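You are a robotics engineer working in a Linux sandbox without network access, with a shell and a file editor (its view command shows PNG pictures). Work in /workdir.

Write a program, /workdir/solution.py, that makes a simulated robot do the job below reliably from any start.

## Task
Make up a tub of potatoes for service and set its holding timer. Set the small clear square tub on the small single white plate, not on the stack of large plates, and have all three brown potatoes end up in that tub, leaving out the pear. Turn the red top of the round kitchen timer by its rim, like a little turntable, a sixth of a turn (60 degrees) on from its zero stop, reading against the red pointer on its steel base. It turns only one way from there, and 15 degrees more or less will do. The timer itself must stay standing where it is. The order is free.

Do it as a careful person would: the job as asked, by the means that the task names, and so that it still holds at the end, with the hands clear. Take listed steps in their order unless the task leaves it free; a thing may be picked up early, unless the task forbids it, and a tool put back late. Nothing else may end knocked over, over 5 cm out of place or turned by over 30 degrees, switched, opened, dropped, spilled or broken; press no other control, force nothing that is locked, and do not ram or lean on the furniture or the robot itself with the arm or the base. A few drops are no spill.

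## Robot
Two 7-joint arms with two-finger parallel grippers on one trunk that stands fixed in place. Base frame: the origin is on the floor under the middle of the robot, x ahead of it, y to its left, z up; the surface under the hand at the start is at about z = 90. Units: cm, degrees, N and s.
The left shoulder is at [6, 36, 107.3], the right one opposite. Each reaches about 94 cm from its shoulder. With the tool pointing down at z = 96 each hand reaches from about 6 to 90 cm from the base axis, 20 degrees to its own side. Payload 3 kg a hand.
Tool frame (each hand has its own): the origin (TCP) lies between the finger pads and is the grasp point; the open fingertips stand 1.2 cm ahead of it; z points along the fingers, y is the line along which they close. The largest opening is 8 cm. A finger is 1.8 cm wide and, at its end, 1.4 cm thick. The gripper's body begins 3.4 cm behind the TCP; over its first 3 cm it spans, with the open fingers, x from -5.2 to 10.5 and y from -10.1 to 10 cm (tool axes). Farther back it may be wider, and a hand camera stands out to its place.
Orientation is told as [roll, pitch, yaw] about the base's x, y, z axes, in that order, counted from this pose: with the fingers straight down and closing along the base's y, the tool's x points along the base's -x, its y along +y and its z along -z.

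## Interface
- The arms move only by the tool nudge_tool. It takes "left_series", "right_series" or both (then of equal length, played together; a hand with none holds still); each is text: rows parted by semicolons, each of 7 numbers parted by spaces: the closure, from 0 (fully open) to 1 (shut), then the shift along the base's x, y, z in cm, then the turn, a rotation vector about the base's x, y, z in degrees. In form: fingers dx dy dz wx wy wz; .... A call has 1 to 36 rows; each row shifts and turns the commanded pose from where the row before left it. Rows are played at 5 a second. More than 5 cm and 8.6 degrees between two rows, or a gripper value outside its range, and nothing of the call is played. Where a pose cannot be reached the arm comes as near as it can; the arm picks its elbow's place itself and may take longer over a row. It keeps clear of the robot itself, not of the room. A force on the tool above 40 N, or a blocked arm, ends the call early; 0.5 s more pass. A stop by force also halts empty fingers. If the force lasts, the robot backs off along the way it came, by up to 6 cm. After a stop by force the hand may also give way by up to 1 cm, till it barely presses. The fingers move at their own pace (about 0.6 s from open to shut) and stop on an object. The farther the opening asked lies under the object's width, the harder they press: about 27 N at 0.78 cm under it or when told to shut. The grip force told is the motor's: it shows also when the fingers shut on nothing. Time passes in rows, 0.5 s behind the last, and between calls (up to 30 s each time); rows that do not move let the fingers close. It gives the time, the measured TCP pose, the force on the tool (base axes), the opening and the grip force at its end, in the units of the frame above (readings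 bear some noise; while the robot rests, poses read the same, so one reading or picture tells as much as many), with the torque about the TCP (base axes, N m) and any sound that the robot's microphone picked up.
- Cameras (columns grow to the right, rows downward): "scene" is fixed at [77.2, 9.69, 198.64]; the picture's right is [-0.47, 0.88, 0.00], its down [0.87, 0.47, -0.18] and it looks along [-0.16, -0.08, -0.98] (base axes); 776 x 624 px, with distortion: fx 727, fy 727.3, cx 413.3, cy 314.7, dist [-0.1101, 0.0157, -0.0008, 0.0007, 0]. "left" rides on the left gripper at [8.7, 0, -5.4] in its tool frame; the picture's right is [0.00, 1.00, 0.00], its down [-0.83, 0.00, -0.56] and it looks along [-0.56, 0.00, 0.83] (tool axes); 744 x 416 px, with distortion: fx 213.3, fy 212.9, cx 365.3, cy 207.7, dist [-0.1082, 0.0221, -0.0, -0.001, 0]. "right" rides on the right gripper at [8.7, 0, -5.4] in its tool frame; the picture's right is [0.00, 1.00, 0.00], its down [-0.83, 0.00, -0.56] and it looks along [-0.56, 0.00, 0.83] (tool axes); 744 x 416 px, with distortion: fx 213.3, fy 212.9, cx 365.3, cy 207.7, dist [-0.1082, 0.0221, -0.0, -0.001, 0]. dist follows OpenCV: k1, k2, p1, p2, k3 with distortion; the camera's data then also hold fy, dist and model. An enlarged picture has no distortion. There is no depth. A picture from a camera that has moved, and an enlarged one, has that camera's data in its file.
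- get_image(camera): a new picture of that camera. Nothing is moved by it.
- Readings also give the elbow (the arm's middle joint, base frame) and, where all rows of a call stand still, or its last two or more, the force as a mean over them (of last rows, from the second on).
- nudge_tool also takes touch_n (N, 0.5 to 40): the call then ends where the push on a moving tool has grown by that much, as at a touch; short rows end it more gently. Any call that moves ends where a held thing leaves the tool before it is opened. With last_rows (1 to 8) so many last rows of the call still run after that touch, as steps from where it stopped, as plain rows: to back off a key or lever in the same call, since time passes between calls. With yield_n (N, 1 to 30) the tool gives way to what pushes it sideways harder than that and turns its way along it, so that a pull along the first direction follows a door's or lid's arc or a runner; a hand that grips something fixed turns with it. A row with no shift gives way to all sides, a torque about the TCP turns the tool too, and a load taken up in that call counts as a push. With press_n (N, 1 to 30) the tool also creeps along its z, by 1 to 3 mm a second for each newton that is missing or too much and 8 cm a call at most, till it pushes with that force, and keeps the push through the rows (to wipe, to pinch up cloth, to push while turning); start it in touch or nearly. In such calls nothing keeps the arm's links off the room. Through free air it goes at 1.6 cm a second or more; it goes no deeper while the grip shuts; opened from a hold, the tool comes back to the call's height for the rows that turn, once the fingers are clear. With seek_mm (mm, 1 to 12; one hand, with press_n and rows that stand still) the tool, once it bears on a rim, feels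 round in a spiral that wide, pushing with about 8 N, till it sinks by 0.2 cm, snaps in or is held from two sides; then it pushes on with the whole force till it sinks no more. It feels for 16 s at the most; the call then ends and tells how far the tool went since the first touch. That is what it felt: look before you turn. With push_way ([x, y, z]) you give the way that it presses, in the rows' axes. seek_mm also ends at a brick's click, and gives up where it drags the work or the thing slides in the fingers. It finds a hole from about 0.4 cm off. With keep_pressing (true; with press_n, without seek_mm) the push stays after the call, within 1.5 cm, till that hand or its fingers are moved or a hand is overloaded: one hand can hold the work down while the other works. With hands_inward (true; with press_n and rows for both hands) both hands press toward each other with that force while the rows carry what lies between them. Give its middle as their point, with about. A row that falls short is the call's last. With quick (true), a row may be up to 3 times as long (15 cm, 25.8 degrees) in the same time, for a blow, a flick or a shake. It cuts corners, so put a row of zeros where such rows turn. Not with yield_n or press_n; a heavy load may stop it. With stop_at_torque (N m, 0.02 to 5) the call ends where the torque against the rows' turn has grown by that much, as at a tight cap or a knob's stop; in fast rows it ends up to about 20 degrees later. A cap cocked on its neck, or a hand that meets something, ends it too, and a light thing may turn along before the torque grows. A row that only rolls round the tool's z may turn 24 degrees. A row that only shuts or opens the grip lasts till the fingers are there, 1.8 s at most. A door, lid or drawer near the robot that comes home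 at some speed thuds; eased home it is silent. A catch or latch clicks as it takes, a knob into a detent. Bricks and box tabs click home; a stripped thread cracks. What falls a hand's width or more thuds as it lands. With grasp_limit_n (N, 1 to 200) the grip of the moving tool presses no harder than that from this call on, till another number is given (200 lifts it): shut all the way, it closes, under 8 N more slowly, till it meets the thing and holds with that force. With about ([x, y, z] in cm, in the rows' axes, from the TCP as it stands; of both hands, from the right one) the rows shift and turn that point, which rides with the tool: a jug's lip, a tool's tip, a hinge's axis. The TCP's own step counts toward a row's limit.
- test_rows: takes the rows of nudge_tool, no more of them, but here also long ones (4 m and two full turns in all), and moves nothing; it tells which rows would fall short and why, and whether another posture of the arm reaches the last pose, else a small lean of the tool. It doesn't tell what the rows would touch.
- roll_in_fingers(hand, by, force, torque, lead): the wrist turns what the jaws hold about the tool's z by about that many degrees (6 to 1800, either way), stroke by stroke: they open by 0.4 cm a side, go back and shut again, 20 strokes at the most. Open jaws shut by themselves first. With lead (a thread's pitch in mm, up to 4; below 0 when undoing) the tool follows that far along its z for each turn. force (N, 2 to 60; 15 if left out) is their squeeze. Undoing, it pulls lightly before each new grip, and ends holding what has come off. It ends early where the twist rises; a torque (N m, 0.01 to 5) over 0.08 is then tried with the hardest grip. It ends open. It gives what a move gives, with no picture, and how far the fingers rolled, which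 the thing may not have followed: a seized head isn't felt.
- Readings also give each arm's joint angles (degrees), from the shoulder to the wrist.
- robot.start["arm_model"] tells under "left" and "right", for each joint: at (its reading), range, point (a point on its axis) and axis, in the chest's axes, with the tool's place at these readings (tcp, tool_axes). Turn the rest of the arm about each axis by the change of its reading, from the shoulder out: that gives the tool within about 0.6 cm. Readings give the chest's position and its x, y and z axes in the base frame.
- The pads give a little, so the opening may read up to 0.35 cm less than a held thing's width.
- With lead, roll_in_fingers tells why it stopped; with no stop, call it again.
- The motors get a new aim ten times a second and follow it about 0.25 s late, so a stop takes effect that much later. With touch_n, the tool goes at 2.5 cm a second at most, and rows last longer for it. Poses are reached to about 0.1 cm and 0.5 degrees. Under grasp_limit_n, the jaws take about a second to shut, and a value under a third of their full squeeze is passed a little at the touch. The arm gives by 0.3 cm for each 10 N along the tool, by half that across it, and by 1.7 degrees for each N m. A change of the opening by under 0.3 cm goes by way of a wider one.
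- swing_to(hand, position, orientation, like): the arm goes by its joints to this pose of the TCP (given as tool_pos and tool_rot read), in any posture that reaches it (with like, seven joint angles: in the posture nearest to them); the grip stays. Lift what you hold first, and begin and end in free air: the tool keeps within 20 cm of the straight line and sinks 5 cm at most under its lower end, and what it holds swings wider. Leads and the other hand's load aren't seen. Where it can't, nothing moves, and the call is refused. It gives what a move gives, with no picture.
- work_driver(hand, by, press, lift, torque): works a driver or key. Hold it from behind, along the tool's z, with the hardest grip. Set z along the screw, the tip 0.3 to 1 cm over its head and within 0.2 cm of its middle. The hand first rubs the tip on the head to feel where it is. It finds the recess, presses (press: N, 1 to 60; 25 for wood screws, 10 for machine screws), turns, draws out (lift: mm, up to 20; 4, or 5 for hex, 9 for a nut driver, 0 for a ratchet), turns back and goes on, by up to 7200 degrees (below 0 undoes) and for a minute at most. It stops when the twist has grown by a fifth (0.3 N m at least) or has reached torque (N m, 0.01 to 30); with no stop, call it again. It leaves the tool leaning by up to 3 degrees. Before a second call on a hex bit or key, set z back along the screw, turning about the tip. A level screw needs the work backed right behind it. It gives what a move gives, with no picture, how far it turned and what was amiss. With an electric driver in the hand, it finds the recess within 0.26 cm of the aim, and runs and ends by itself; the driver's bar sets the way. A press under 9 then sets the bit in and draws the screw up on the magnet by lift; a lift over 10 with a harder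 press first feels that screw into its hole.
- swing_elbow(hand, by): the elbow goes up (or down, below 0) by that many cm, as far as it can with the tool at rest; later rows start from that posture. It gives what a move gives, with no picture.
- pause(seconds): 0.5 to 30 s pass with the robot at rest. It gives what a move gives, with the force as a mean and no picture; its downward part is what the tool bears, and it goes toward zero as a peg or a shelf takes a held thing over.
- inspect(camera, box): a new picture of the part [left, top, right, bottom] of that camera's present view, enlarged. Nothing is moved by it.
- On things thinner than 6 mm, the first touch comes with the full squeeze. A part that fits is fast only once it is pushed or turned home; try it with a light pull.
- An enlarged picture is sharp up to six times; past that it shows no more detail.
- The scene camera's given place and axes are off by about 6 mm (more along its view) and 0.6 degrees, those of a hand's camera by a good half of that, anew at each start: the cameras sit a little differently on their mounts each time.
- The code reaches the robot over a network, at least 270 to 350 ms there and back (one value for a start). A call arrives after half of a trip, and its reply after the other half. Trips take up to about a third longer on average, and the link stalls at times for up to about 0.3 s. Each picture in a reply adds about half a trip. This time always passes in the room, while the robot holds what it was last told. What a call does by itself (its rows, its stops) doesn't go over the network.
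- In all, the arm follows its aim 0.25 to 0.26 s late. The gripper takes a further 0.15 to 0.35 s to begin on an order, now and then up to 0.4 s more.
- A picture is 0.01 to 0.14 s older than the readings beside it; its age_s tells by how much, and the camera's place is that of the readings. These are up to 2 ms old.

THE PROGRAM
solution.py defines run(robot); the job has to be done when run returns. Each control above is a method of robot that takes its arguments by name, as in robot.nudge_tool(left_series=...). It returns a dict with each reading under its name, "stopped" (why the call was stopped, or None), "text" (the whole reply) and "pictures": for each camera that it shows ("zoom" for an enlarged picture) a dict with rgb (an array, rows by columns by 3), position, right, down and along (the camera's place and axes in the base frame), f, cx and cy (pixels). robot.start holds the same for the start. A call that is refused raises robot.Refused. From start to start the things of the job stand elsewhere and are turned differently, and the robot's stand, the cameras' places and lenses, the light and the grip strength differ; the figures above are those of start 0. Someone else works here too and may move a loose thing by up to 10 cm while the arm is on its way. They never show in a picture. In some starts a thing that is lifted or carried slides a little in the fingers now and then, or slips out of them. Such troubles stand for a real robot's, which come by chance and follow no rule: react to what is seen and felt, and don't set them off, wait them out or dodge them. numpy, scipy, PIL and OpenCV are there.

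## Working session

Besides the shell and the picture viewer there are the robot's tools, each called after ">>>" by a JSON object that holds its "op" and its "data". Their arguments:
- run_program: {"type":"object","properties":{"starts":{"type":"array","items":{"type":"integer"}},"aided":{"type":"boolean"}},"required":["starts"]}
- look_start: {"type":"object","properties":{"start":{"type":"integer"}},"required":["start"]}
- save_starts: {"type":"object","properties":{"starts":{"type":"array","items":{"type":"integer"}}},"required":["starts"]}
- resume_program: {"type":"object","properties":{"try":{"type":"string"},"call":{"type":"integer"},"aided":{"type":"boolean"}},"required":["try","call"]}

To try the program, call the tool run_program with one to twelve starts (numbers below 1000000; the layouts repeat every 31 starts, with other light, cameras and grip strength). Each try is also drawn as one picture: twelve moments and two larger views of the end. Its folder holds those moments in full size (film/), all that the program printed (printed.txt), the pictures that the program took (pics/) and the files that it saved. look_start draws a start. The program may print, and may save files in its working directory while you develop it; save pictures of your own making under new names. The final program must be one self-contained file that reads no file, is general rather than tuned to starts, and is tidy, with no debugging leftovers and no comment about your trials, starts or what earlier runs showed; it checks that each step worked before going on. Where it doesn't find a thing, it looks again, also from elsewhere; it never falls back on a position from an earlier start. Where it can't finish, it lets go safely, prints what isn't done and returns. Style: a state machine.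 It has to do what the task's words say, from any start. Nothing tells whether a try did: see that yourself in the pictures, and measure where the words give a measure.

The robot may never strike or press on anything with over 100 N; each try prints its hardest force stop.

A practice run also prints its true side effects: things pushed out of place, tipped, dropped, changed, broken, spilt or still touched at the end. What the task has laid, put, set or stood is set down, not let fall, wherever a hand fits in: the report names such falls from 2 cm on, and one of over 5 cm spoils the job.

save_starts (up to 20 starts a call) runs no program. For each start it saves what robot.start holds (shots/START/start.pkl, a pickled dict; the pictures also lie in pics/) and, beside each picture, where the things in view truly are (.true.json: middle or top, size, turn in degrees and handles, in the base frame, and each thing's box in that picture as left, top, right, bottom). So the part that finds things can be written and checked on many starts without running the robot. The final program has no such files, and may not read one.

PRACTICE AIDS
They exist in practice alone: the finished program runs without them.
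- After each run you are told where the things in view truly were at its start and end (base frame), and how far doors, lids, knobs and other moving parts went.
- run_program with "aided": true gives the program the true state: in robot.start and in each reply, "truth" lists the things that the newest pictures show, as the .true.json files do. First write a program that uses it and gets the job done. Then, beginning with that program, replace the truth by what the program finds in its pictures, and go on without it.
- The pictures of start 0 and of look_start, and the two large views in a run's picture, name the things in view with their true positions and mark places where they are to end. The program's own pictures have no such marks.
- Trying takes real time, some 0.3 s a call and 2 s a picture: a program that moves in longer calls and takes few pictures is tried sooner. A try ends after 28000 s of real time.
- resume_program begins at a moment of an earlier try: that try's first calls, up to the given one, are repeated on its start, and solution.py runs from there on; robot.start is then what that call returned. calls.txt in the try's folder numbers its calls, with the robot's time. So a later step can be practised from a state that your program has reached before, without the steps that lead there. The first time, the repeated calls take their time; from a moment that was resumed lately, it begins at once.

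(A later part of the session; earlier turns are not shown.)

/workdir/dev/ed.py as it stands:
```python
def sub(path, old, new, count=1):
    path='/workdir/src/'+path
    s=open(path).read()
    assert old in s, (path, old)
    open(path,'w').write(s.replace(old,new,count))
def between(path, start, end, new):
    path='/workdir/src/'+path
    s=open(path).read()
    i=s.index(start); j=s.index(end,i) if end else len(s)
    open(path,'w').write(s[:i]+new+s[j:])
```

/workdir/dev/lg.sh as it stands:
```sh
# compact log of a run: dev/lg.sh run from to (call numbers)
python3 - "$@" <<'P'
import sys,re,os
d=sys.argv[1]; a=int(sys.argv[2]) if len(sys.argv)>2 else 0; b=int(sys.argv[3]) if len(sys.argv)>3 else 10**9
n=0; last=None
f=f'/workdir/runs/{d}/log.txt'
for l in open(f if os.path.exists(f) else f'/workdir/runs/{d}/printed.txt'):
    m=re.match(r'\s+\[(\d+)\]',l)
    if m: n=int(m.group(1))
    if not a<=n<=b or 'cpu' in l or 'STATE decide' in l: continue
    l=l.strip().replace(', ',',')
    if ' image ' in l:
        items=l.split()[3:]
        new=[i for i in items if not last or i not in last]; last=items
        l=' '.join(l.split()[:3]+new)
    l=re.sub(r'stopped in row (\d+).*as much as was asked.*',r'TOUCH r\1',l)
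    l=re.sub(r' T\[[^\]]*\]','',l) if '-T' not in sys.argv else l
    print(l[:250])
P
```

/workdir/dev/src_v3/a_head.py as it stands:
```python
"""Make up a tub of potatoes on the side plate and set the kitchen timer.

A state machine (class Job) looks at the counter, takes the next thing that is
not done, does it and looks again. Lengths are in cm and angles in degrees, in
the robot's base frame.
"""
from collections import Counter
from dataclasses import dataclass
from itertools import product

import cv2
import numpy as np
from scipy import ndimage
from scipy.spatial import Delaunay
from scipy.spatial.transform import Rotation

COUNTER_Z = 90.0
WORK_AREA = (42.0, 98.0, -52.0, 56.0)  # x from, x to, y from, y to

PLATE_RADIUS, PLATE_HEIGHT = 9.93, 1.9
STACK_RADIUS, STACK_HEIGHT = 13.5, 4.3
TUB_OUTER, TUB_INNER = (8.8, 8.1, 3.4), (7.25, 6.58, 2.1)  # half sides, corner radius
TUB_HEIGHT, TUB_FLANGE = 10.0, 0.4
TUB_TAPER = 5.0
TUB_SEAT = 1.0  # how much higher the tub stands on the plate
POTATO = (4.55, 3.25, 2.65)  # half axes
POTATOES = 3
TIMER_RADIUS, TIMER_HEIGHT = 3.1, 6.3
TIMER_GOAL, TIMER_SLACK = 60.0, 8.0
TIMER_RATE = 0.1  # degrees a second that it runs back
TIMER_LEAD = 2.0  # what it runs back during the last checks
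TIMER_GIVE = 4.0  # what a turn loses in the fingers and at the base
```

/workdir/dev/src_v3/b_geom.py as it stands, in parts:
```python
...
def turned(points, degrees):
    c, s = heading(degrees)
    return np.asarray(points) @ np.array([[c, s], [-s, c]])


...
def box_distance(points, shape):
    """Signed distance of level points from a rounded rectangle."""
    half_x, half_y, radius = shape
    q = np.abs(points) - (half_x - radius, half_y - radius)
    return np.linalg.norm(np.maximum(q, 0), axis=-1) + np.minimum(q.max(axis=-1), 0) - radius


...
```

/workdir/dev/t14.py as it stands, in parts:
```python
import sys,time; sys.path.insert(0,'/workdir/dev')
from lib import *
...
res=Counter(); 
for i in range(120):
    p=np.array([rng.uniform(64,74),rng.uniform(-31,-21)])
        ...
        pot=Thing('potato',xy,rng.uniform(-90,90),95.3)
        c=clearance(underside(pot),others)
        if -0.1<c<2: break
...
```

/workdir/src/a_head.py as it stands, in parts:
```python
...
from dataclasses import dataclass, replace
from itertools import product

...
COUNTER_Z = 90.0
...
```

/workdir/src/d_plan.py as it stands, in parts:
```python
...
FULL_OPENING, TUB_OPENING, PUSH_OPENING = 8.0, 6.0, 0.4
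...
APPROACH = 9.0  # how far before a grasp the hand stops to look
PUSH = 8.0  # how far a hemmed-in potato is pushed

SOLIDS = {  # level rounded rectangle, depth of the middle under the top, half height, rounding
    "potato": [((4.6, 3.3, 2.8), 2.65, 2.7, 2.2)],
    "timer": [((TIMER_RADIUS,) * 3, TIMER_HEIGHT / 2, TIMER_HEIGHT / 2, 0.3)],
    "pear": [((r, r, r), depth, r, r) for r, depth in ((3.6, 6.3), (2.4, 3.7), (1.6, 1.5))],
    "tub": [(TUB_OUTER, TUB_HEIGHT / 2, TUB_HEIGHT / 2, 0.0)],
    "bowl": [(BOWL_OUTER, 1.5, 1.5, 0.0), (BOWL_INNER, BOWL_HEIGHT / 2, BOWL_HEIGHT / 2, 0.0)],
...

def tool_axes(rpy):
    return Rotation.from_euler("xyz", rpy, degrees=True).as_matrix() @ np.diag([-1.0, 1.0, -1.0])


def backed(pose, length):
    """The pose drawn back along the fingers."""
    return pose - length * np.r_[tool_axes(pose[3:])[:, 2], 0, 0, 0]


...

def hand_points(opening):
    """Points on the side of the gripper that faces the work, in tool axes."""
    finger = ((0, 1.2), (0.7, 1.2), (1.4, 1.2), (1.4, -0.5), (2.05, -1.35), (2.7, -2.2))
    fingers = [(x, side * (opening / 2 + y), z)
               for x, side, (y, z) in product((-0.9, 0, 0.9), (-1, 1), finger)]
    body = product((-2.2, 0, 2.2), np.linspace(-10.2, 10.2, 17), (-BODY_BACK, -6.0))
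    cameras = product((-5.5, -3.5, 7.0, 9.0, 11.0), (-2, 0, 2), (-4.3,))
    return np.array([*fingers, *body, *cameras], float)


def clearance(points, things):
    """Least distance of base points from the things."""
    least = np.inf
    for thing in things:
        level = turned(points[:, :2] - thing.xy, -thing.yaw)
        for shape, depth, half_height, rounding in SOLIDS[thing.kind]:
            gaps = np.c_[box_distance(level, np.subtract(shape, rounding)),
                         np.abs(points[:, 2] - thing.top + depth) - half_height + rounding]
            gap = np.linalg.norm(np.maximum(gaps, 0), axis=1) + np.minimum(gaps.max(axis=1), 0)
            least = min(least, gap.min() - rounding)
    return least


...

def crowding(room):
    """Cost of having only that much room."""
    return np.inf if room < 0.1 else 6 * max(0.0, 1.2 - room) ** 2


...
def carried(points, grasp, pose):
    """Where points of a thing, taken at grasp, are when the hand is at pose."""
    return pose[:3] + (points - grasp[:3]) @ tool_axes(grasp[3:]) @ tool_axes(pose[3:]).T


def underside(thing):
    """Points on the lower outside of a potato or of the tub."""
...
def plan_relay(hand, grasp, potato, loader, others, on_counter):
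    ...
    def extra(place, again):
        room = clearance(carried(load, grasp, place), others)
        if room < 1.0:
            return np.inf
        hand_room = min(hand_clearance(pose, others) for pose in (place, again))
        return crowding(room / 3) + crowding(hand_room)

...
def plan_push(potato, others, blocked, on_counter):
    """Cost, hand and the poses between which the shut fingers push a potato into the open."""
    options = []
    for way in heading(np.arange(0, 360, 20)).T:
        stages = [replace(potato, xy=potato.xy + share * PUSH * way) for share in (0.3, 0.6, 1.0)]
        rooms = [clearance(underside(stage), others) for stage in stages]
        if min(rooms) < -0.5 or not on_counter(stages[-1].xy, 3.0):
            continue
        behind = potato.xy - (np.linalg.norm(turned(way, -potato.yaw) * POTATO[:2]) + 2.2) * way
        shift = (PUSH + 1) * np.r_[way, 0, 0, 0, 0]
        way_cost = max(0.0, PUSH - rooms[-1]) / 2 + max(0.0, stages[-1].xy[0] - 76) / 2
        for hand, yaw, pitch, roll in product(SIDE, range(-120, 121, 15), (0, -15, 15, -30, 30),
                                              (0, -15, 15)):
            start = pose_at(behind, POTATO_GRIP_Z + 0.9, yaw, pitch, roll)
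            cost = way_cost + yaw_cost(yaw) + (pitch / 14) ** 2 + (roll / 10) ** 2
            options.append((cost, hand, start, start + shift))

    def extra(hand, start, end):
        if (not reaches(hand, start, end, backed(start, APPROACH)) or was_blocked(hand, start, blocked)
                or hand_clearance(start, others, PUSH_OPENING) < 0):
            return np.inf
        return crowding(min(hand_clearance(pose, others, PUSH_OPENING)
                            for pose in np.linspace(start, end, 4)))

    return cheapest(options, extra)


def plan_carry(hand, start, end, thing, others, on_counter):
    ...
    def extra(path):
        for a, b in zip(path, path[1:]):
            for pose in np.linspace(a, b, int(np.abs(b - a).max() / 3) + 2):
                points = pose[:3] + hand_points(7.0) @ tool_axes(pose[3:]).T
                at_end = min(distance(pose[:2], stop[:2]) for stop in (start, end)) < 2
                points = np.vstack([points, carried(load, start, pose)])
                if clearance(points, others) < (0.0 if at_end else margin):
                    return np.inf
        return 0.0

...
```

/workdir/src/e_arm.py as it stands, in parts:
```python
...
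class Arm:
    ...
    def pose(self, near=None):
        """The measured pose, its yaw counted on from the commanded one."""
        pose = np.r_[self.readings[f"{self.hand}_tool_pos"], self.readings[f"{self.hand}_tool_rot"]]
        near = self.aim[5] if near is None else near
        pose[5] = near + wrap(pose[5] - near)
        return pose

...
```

```bash
cd /workdir; cp -r src dev/src_v4c; bash dev/ev.sh 017 | grep -v thud | cut -c1-150; for r in runs/017*; do awk '/^STATE/{s=$2} /cpu/{t[s]+=$2;n[s]++} END{for(k in t) if(t[k]>2) printf "%s %d/%.0f  ",k,n[k],t[k]; print ""}' $r/log.txt; done; bash dev/lg.sh 017_start3210 60 130 | grep -E "STATE (grasp|push|rec)|Setback|image" | cut -c1-260
```

```text
== 017_start3205 timer -0.2 60.8 heaps 1:51 2:86 3:112
   [35] relay_potato Setback: CHAOS drop in relay_potato at [ 70.1  21.4 100.3]
   [67] load_potato Setback: CHAOS drop in load_potato at [ 66.  -12.  108.4]
   [174] load_potato slide 6.44->6.24
   [221] decide All done.
== 017_start3207 timer -0.2 62.8 heaps 1:53 1:54 2:100 3:118
   [68] relay_potato Setback: CHAOS drop in relay_potato at [67.3 26.1 96.3]
   [99] load_potato Setback: CHAOS drop in load_potato at [ 67.   -0.3 107.5]
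   [209] decide All done.
== 017_start3208 timer -0.2 62.0 heaps 1:49 2:94 2:95 2:94 2:95 3:116
   [13] place_tub slide 0.31->0.6
   [51] load_potato Setback: CHAOS drop in load_potato at [ 69.2  -4.4 107.5]
   [151] load_potato Setback: CHAOS drop in load_potato at [ 68.9  -9.6 107.5]
   [248] decide All done.
== 017_start3209 timer 0.2 61.5 heaps 1:50 2:99
   [34] relay_potato Setback: CHAOS drop in relay_potato at [ 78.5  18.1 101.3]
   [60] relay_potato Setback: CHAOS drop in relay_potato at [ 74.8   9.9 101.3]
   [229] swing
   [233] decide Not done: not all potatoes are in the tub
== 017_start3210 timer 1.5 55.5 63.0 heaps 1:48 2:89 3:130
   [34] relay_potato Setback: CHAOS drop in relay_potato at [ 65.2  19.  101.3]
   [51] relay_potato Setback: CHAOS drop in relay_potato at [ 66.6  11.9 101.6]
   [98] grasp_potato Setback: the potato is not seen where it was
   [107] grasp_potato Setback: the potato is not seen where it was
   [229] decide All done.
== 017_start3211 timer 0.2 64.2 heaps 1:50 2:97 3:126
   [34] relay_potato Setback: CHAOS drop in relay_potato at [ 67.2  14.2 101.3]
   [51] relay_potato Setback: CHAOS drop in relay_potato at [ 74.9   9.7 100.6]
   [205] swing
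   [206] decide All done.
== 017_start3212 timer 0.8 60.0 heaps 1:49 2:92 3:137
   [68] relay_potato Setback: CHAOS drop in relay_potato at [ 62.4  13.2 101.3]
   [85] relay_potato Setback: CHAOS drop in relay_potato at [74.4 13.9 99.3]
   [192] decide All done.
== 017_start3213 timer 0.0 63.2 heaps 1:49 2:95 3:123
   [49] load_potato Setback: CHAOS drop in load_potato at [ 66.9 -11.9 107.5]
   [87] load_potato Setback: CHAOS drop in load_potato at [ 70.1  -7.  107.5]
   [127] relay_potato slide 6.27->5.86
   [231] decide All done.
== 017_start3214 timer 0.2 61.0 heaps 1:51 2:96 3:120
   [34] relay_potato Setback: CHAOS drop in relay_potato at [72.6  6.2 95.3]
   [65] load_potato Setback: CHAOS drop in load_potato at [ 69.7  -9.4 108.4]
   [209] decide All done.
== 017_start3215 timer 0.0 61.8 heaps 1:50 2:95 3:119
   [12] grasp_tub Setback: the hand met something on its way down
   [27] place_tub slide 0.31->0.59
   [50] relay_potato Setback: CHAOS drop in relay_potato at [ 76.8  10.8 101.3]
   [65] relay_potato slide 6.18->5.94
   [82] load_potato Setback: CHAOS drop in load_potato at [ 72.2 -12.8 108.4]
   [246] decide All done.
push_potato 1/4  survey 13/27  read_scale 2/4  grasp_potato 9/182  relay_potato 4/10  load_potato 4/5  check_tub 6/7  
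survey 12/31  read_scale 2/5  grasp_potato 8/13  relay_potato 4/5  load_potato 4/4  check_tub 6/7  
survey 16/40  read_scale 2/4  grasp_potato 9/53  relay_potato 4/11  load_potato 5/3  check_tub 9/18  
survey 9/76  read_scale 2/5  grasp_potato 6/18  relay_potato 4/6  check_tub 4/4  
survey 13/31  read_scale 3/5  grasp_potato 10/204  relay_potato 5/11  load_potato 3/4  check_tub 5/6  
push_potato 2/5  survey 12/31  read_scale 2/3  grasp_potato 9/178  relay_potato 4/6  load_potato 3/4  check_tub 5/5  
push_potato 1/3  survey 11/24  read_scale 2/3  grasp_potato 8/142  relay_potato 4/8  load_potato 3/3  check_tub 5/5  
survey 14/30  read_scale 2/6  grasp_potato 9/218  relay_potato 4/11  load_potato 5/4  check_tub 7/9  
survey 13/28  read_scale 2/3  grasp_potato 9/112  relay_potato 5/10  load_potato 4/4  check_tub 6/7  
push_potato 1/5  survey 14/47  read_scale 2/7  grasp_potato 10/135  relay_potato 4/6  load_potato 4/10  check_tub 7/7  begin 1/2  
[63] image left tub[68.9,-21.1,96.2]y180.0t0 plate[69.0,-21.0,91.0]y180.0t0 potato[75.2,22.1,92.6]y-5.0t0 potato[64.9,11.4,98.8]y-168.0t0 potato[77.0,32.0,92.6]y-180.0t0 dial[66.1,11.6,94.8]y1.0t timer[66.1,11.6,91.7]y-163.0t0 pear[65.0,42.0,94.9]y18
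[73] image left potato[65.0,-4.6,92.6]y52.0t0
[74] image right
STATE grasp_potato | loaded 0 heap 0 | plate(69.0,-21.1,0,q0.82) tub(68.6,-21.4,-1,q0.70) timer(66.0,11.6,147,q0.96) pear(64.5,41.5,48,q0.55) bowl(99.9,-14.0,0,q0.44) potato(65.0,-4.5,-142,q0.97) potato(76.4,31.8,-171,q0.92) potato(68.6,8.7,-171,q0.7
[78] image right
[82] image right potato[67.8,-22.6,108.3]y54.0t1
[91] image right tub[68.9,-21.4,96.2]y-180.0t1 potato[66.6,-20.7,94.2]y53.0t1
[94] image left
[95] image right
STATE grasp_potato | loaded 1 heap 48 | plate(69.0,-21.1,0,q0.82) tub(68.5,-21.7,-0,q0.65) timer(66.0,11.6,147,q0.96) pear(64.6,41.5,48,q0.56) bowl(99.9,-14.0,0,q0.44) potato(76.4,31.8,-171,q0.92) potato(68.6,8.7,-172,q0.72) potato(68.9,19.4,-157,q0.
[99] image left
Setback: the potato is not seen where it was
STATE recover | loaded 1 heap 48 | plate(69.0,-21.1,0,q0.82) tub(68.5,-21.7,-0,q0.65) timer(66.0,11.6,147,q0.96) pear(64.6,41.5,48,q0.56) bowl(99.9,-14.0,0,q0.44) potato(69.9,8.7,113,q0.90) potato(63.5,9.0,-138,q0.55) potato(76.4,31.8,-171,q0.92) pot
[103] image left
[104] image right
STATE grasp_potato | loaded 1 heap 48 | plate(69.0,-21.1,0,q0.82) tub(68.5,-21.7,-0,q0.65) timer(66.0,11.6,147,q0.96) pear(64.5,41.5,48,q0.57) bowl(99.9,-14.0,0,q0.44) potato(76.4,31.7,-172,q0.91) potato(68.6,8.7,-171,q0.71) potato(68.8,19.2,-166,q0.
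[108] image left
Setback: the potato is not seen where it was
STATE recover | loaded 1 heap 48 | plate(69.0,-21.1,0,q0.82) tub(68.5,-21.7,-0,q0.65) timer(66.0,11.6,147,q0.96) pear(64.5,41.5,48,q0.57) bowl(99.9,-14.0,0,q0.44) potato(69.6,7.9,108,q0.87) potato(63.2,8.5,-140,q0.55) potato(76.4,31.7,-172,q0.91) pot
[112] image left
[113] image right
STATE grasp_potato | loaded 1 heap 48 | plate(69.0,-21.1,0,q0.82) tub(68.5,-21.7,-0,q0.65) timer(66.0,11.6,147,q0.96) pear(64.5,41.5,48,q0.56) bowl(99.9,-14.0,0,q0.44) potato(76.4,31.7,-172,q0.92) potato(71.6,23.0,125,q0.93) potato(68.6,8.7,-171,q0.7
[117] image left
[127] image left potato[60.8,7.7,92.5]y136.0t39 potato[70.8,-2.0,92.6]y145.0t0 dial[66.2,11.6,94.8]y0.9t timer[66.2,11.6,91.7]y-162.0t0
[128] image right
STATE grasp_potato | loaded 1 heap 48 | plate(69.0,-21.1,0,q0.82) tub(68.5,-21.7,-0,q0.65) timer(65.9,11.4,134,q0.97) pear(64.5,41.5,48,q0.56) bowl(99.9,-14.0,0,q0.44) potato(61.0,7.5,142,q0.93) potato(70.6,-2.1,150,q0.92)
```

```bash
cd /workdir; for r in 3205 3211 3212 3215; do grep -A14 "STATE push_potato" runs/017_start$r/log.txt | grep -E "STATE push|touch_n" | sed 's/ F\[.*w/ w/; s/plate([^)]*) //; s/bowl([^)]*) //' | cut -c1-230; grep -A22 "STATE push_potato" runs/017_start$r/log.txt | grep -o "image left.*" | grep -o "potato[^ ]*\|dial[^ ]*" | tr '\n' ' '; echo; done
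cat > /tmp/e.py <<'E'
import sys; sys.path.insert(0,'/workdir/dev')
from ed import *
sub('a_head.py','from itertools import product','from functools import lru_cache\nfrom itertools import product')
between('d_plan.py','def tool_axes','def backed','''@lru_cache(maxsize=4096)
def _tool_axes(*rpy):
    return Rotation.from_euler("xyz", rpy, degrees=True).as_matrix() @ np.diag([-1.0, 1.0, -1.0])


def tool_axes(rpy):
    return _tool_axes(*rpy)


''')
sub('d_plan.py','def hand_points(opening):','@lru_cache(maxsize=None)\ndef hand_points(opening):')
between('d_plan.py','def clearance(','def crowding','''def clearance(points, things, enough=ROOMY):
    """Least distance of base points from the things, counted up to what is enough."""
    least = enough
    for thing in things:
        near = points[points[:, 2] < thing.top + enough]
        near = near[np.hypot(*(near[:, :2] - thing.xy).T) < np.hypot(*SOLIDS[thing.kind][0][0][:2]) + enough]
        if not len(near):
            continue
        level = turned(near[:, :2] - thing.xy, -thing.yaw)
        for shape, depth, half_height, rounding in SOLIDS[thing.kind]:
            aside = box_distance(level, np.subtract(shape, rounding))
            above = np.abs(near[:, 2] - thing.top + depth) - half_height + rounding
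            gap = np.hypot(np.maximum(aside, 0), np.maximum(above, 0)) + np.minimum(np.maximum(aside, above), 0)
            least = min(least, gap.min() - rounding)
    return least


def hand_clearance(pose, things, opening=FULL_OPENING):
    """Room round the gripper at a pose and on the last stretch of the way to it."""
    points = np.vstack([hand_points(opening) - (0, 0, back) for back in (0, 1.5, 3, 6, APPROACH)])
    points = pose[:3] + points @ tool_axes(pose[3:]).T
    return min(clearance(points, things), points[:, 2].min() - COUNTER_Z + 0.5)


''')
sub('d_plan.py','PUSH = 8.0','ROOMY = 1.2  # room round the hand that is enough\nPUSH = 8.0')
sub('d_plan.py','6 * max(0.0, 1.2 - room) ** 2','6 * max(0.0, ROOMY - room) ** 2')
sub('d_plan.py','room = clearance(carried(load, grasp, place), others)','room = clearance(carried(load, grasp, place), others, 3 * ROOMY)')
sub('d_plan.py','rooms = [clearance(underside(stage), others) for','rooms = [clearance(underside(stage), others, PUSH) for')
sub('d_plan.py','max(0.0, PUSH - rooms[-1]) / 2','(PUSH - rooms[-1]) / 2')
sub('d_plan.py','if clearance(points, others) < (0.0','if clearance(points, others, margin) < (0.0')
E
python3 /tmp/e.py; sed -i 's/c=clearance(underside(pot),others)/c=clearance(underside(pot),others,5)/; s/range(120)/range(40)/' dev/t14.py; python3 dev/t14.py
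```

```text
STATE push_potato | loaded 1 heap 51 | tub(64.1,-21.8,0,q0.61) timer(61.7,11.3,104,q0.94) pear(59.6,41.6,56,q0.63) potato(71.5,18.7,-149,q0.98) potato(68.5,24.0,-168,q0.93)
   [106] t372.4 l [74.94, 26.32, 102.72] [0.1, -0.4, -59.8] w0.4 q-1,29,11 {'touch_n': 4.0}  
   [107] t377.7 l [74.84, 26.33, 93.7] [0.1, -0.4, -59.8] w0.4 q-0,34,10 {'touch_n': 4.0}  
   [108] t382.5 l [66.36, 23.26, 93.71] [0.1, -0.4, -59.8] w0.38 q1,21,12 {'touch_n': 4.0}  
potato[60.6,20.9,92.7]y23.0t24 potato[65.9,-20.2,93.9]y135.0t154 potato[72.1,18.6,92.6]y-151.0t0 dial[61.9,11.3,94.8]y0.0t 
STATE push_potato | loaded 1 heap 50 | tub(74.2,-20.8,-90,q0.88) timer(70.1,17.4,101,q0.97) pear(69.7,41.5,-138,q0.48) potato(70.1,11.4,-170,q0.80) potato(74.9,6.4,-143,q0.74)
   [97] t345.9 l [78.21, 11.98, 102.73] [-0.2, 0.0, -30.1] w0.46 q13,45,9 {'touch_n': 4.0}  
   [98] t351.1 l [78.21, 11.96, 93.69] [-0.2, 0.0, -30.1] w0.46 q13,48,9 {'touch_n': 4.0}  
   [99] t355.8 l [73.7, 4.15, 93.73] [-0.2, 0.0, -30.1] w0.41 q18,45,10 {'touch_n': 4.0}  
STATE push_potato | loaded 2 heap 97 | tub(74.4,-20.8,-89,q0.91) timer(70.1,17.4,111,q0.95) pear(69.7,41.6,-138,q0.47) potato(70.5,11.6,-166,q0.90)
   [129] t473.8 l [64.28, 13.67, 102.63] [-0.5, 0.0, 59.8] w0.39 q14,15,7 {'touch_n': 4.0}  
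   [130] t479.1 l [64.39, 13.77, 93.62] [-0.5, 0.0, 59.8] w0.39 q15,22,7 {'touch_n': 4.0}  
   [131] t483.9 l [72.93, 10.72, 93.63] [-0.5, 0.0, 59.8] w0.39 q16,37,6 {'touch_n': 4.0}  
potato[68.7,1.6,92.7]y153.0t24 potato[70.5,11.4,92.5]y-179.0t39 potato[72.8,-22.4,94.1]y132.0t1 dial[70.3,17.6,94.8]y0.0t potato[76.3,-18.2,94.7]y148.0t47 potato[78.7,9.5,92.5]y-161.0t39 potato[72.5,-23.2,94.1]y132.0t1 dial[70.3,17.6,94.8]y0.0t 
STATE push_potato | loaded 2 heap 92 | tub(69.1,-21.5,-6,q0.72) timer(66.3,17.2,86,q0.95) pear(64.3,41.5,48,q0.55) potato(64.4,11.3,157,q0.91)
   [131] t461.6 l [59.28, 15.53, 102.72] [0.0, 0.2, 45.0] w0.33 q6,7,15 {'touch_n': 4.0}  
   [132] t466.9 l [59.26, 15.49, 93.68] [0.0, 0.2, 45.0] w0.33 q7,14,14 {'touch_n': 4.0}  
   [133] t471.7 l [66.09, 9.83, 93.65] [0.0, 0.2, 45.0] w0.33 q11,27,14 {'touch_n': 4.0}  
potato[72.2,-19.6,95.3]y137.0t44 potato[70.9,6.1,92.5]y153.0t39 potato[67.1,-22.6,94.2]y117.0t7 dial[66.7,17.4,94.8]y0.6t 
STATE push_potato | loaded 1 heap 50 | tub(74.4,-31.9,1,q0.69) timer(69.9,10.0,99,q0.95) pear(69.4,31.7,-153,q0.65) potato(77.2,11.8,-175,q0.99) potato(80.3,5.2,-173,q0.97)
   [123] t412.6 l [74.2, 6.61, 102.84] [-0.3, -0.1, -30.3] w0.32 q18,39,8 {'touch_n': 4.0}  
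   [124] t417.9 l [74.22, 6.63, 93.79] [-0.3, 0.0, -30.3] w0.32 q18,43,7 {'touch_n': 4.0}  
   [125] t422.5 l [78.69, 14.37, 93.76] [-0.4, 0.0, -30.3] w0.31 q12,47,6 {'touch_n': 4.0}  
potato[80.7,5.1,92.6]y-174.0t0 potato[72.4,-33.1,94.2]y139.0t5 potato[82.7,17.5,92.6]y152.0t0 dial[69.9,10.1,94.8]y0.0t 
plate [14.8  0.7] 46 c0.9 1.4 0.3 None
plate [-3.  13.8] 23 c0.8 4.2 3.3 (np.float64(6.8), 'left', array([ 71., -11.,  94.,   0., -15., -90.]), array([-9.,  0.]))
plate [-9.  11.6] 33 c0.5 5.4 3.2 (np.float64(7.1), 'left', array([ 58., -15.,  94.,   0., -30., -45.]), array([7., 6.]))
plate [ 4.3 13.6] -1 c1.0 3.2 2.5 (np.float64(8.6), 'right', array([ 68., -17.,  94.,   0., -15., -75.]), array([9., 0.]))
timer [ 2.9 -5.9] 33 c0.2 5.0 0.4 (np.float64(1.8), 'left', array([ 70.,  18.,  94.,   0.,   0., -30.]), array([-4., -8.]))
plate [-13.    2.7] -79 c0.1 5.7 0.8 (np.float64(10.1), 'left', array([ 55., -15.,  94.,   0., -30., -15.]), array([-2., -9.]))
plate [ 7.9 12.1] 5 c0.8 2.1 1.4 (np.float64(11.4), 'right', array([ 71., -17.,  94.,   0., -30., -75.]), array([9., 0.]))
Counter({('plate', True, False): 16, ('pear', True, False): 10, ('timer', True, False): 7, ('plate', False, True): 5, ('plate', False, False): 1, ('timer', False, True): 1})
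```

```bash
cd /workdir && cat dev/build.sh && wc -l src/*.py
```

```text
cd /workdir; cat src/*.py > solution.py; [ -n "$1" ] && cat dev/dbg.py >> solution.py; [ -n "$2" ] && cat dev/$2.py >> solution.py; python3 -m py_compile solution.py && wc -l solution.py
   35 src/a_head.py
   62 src/b_geom.py
  390 src/c_vision.py
  319 src/d_plan.py
  150 src/e_arm.py
  463 src/f_job.py
 1419 total
```

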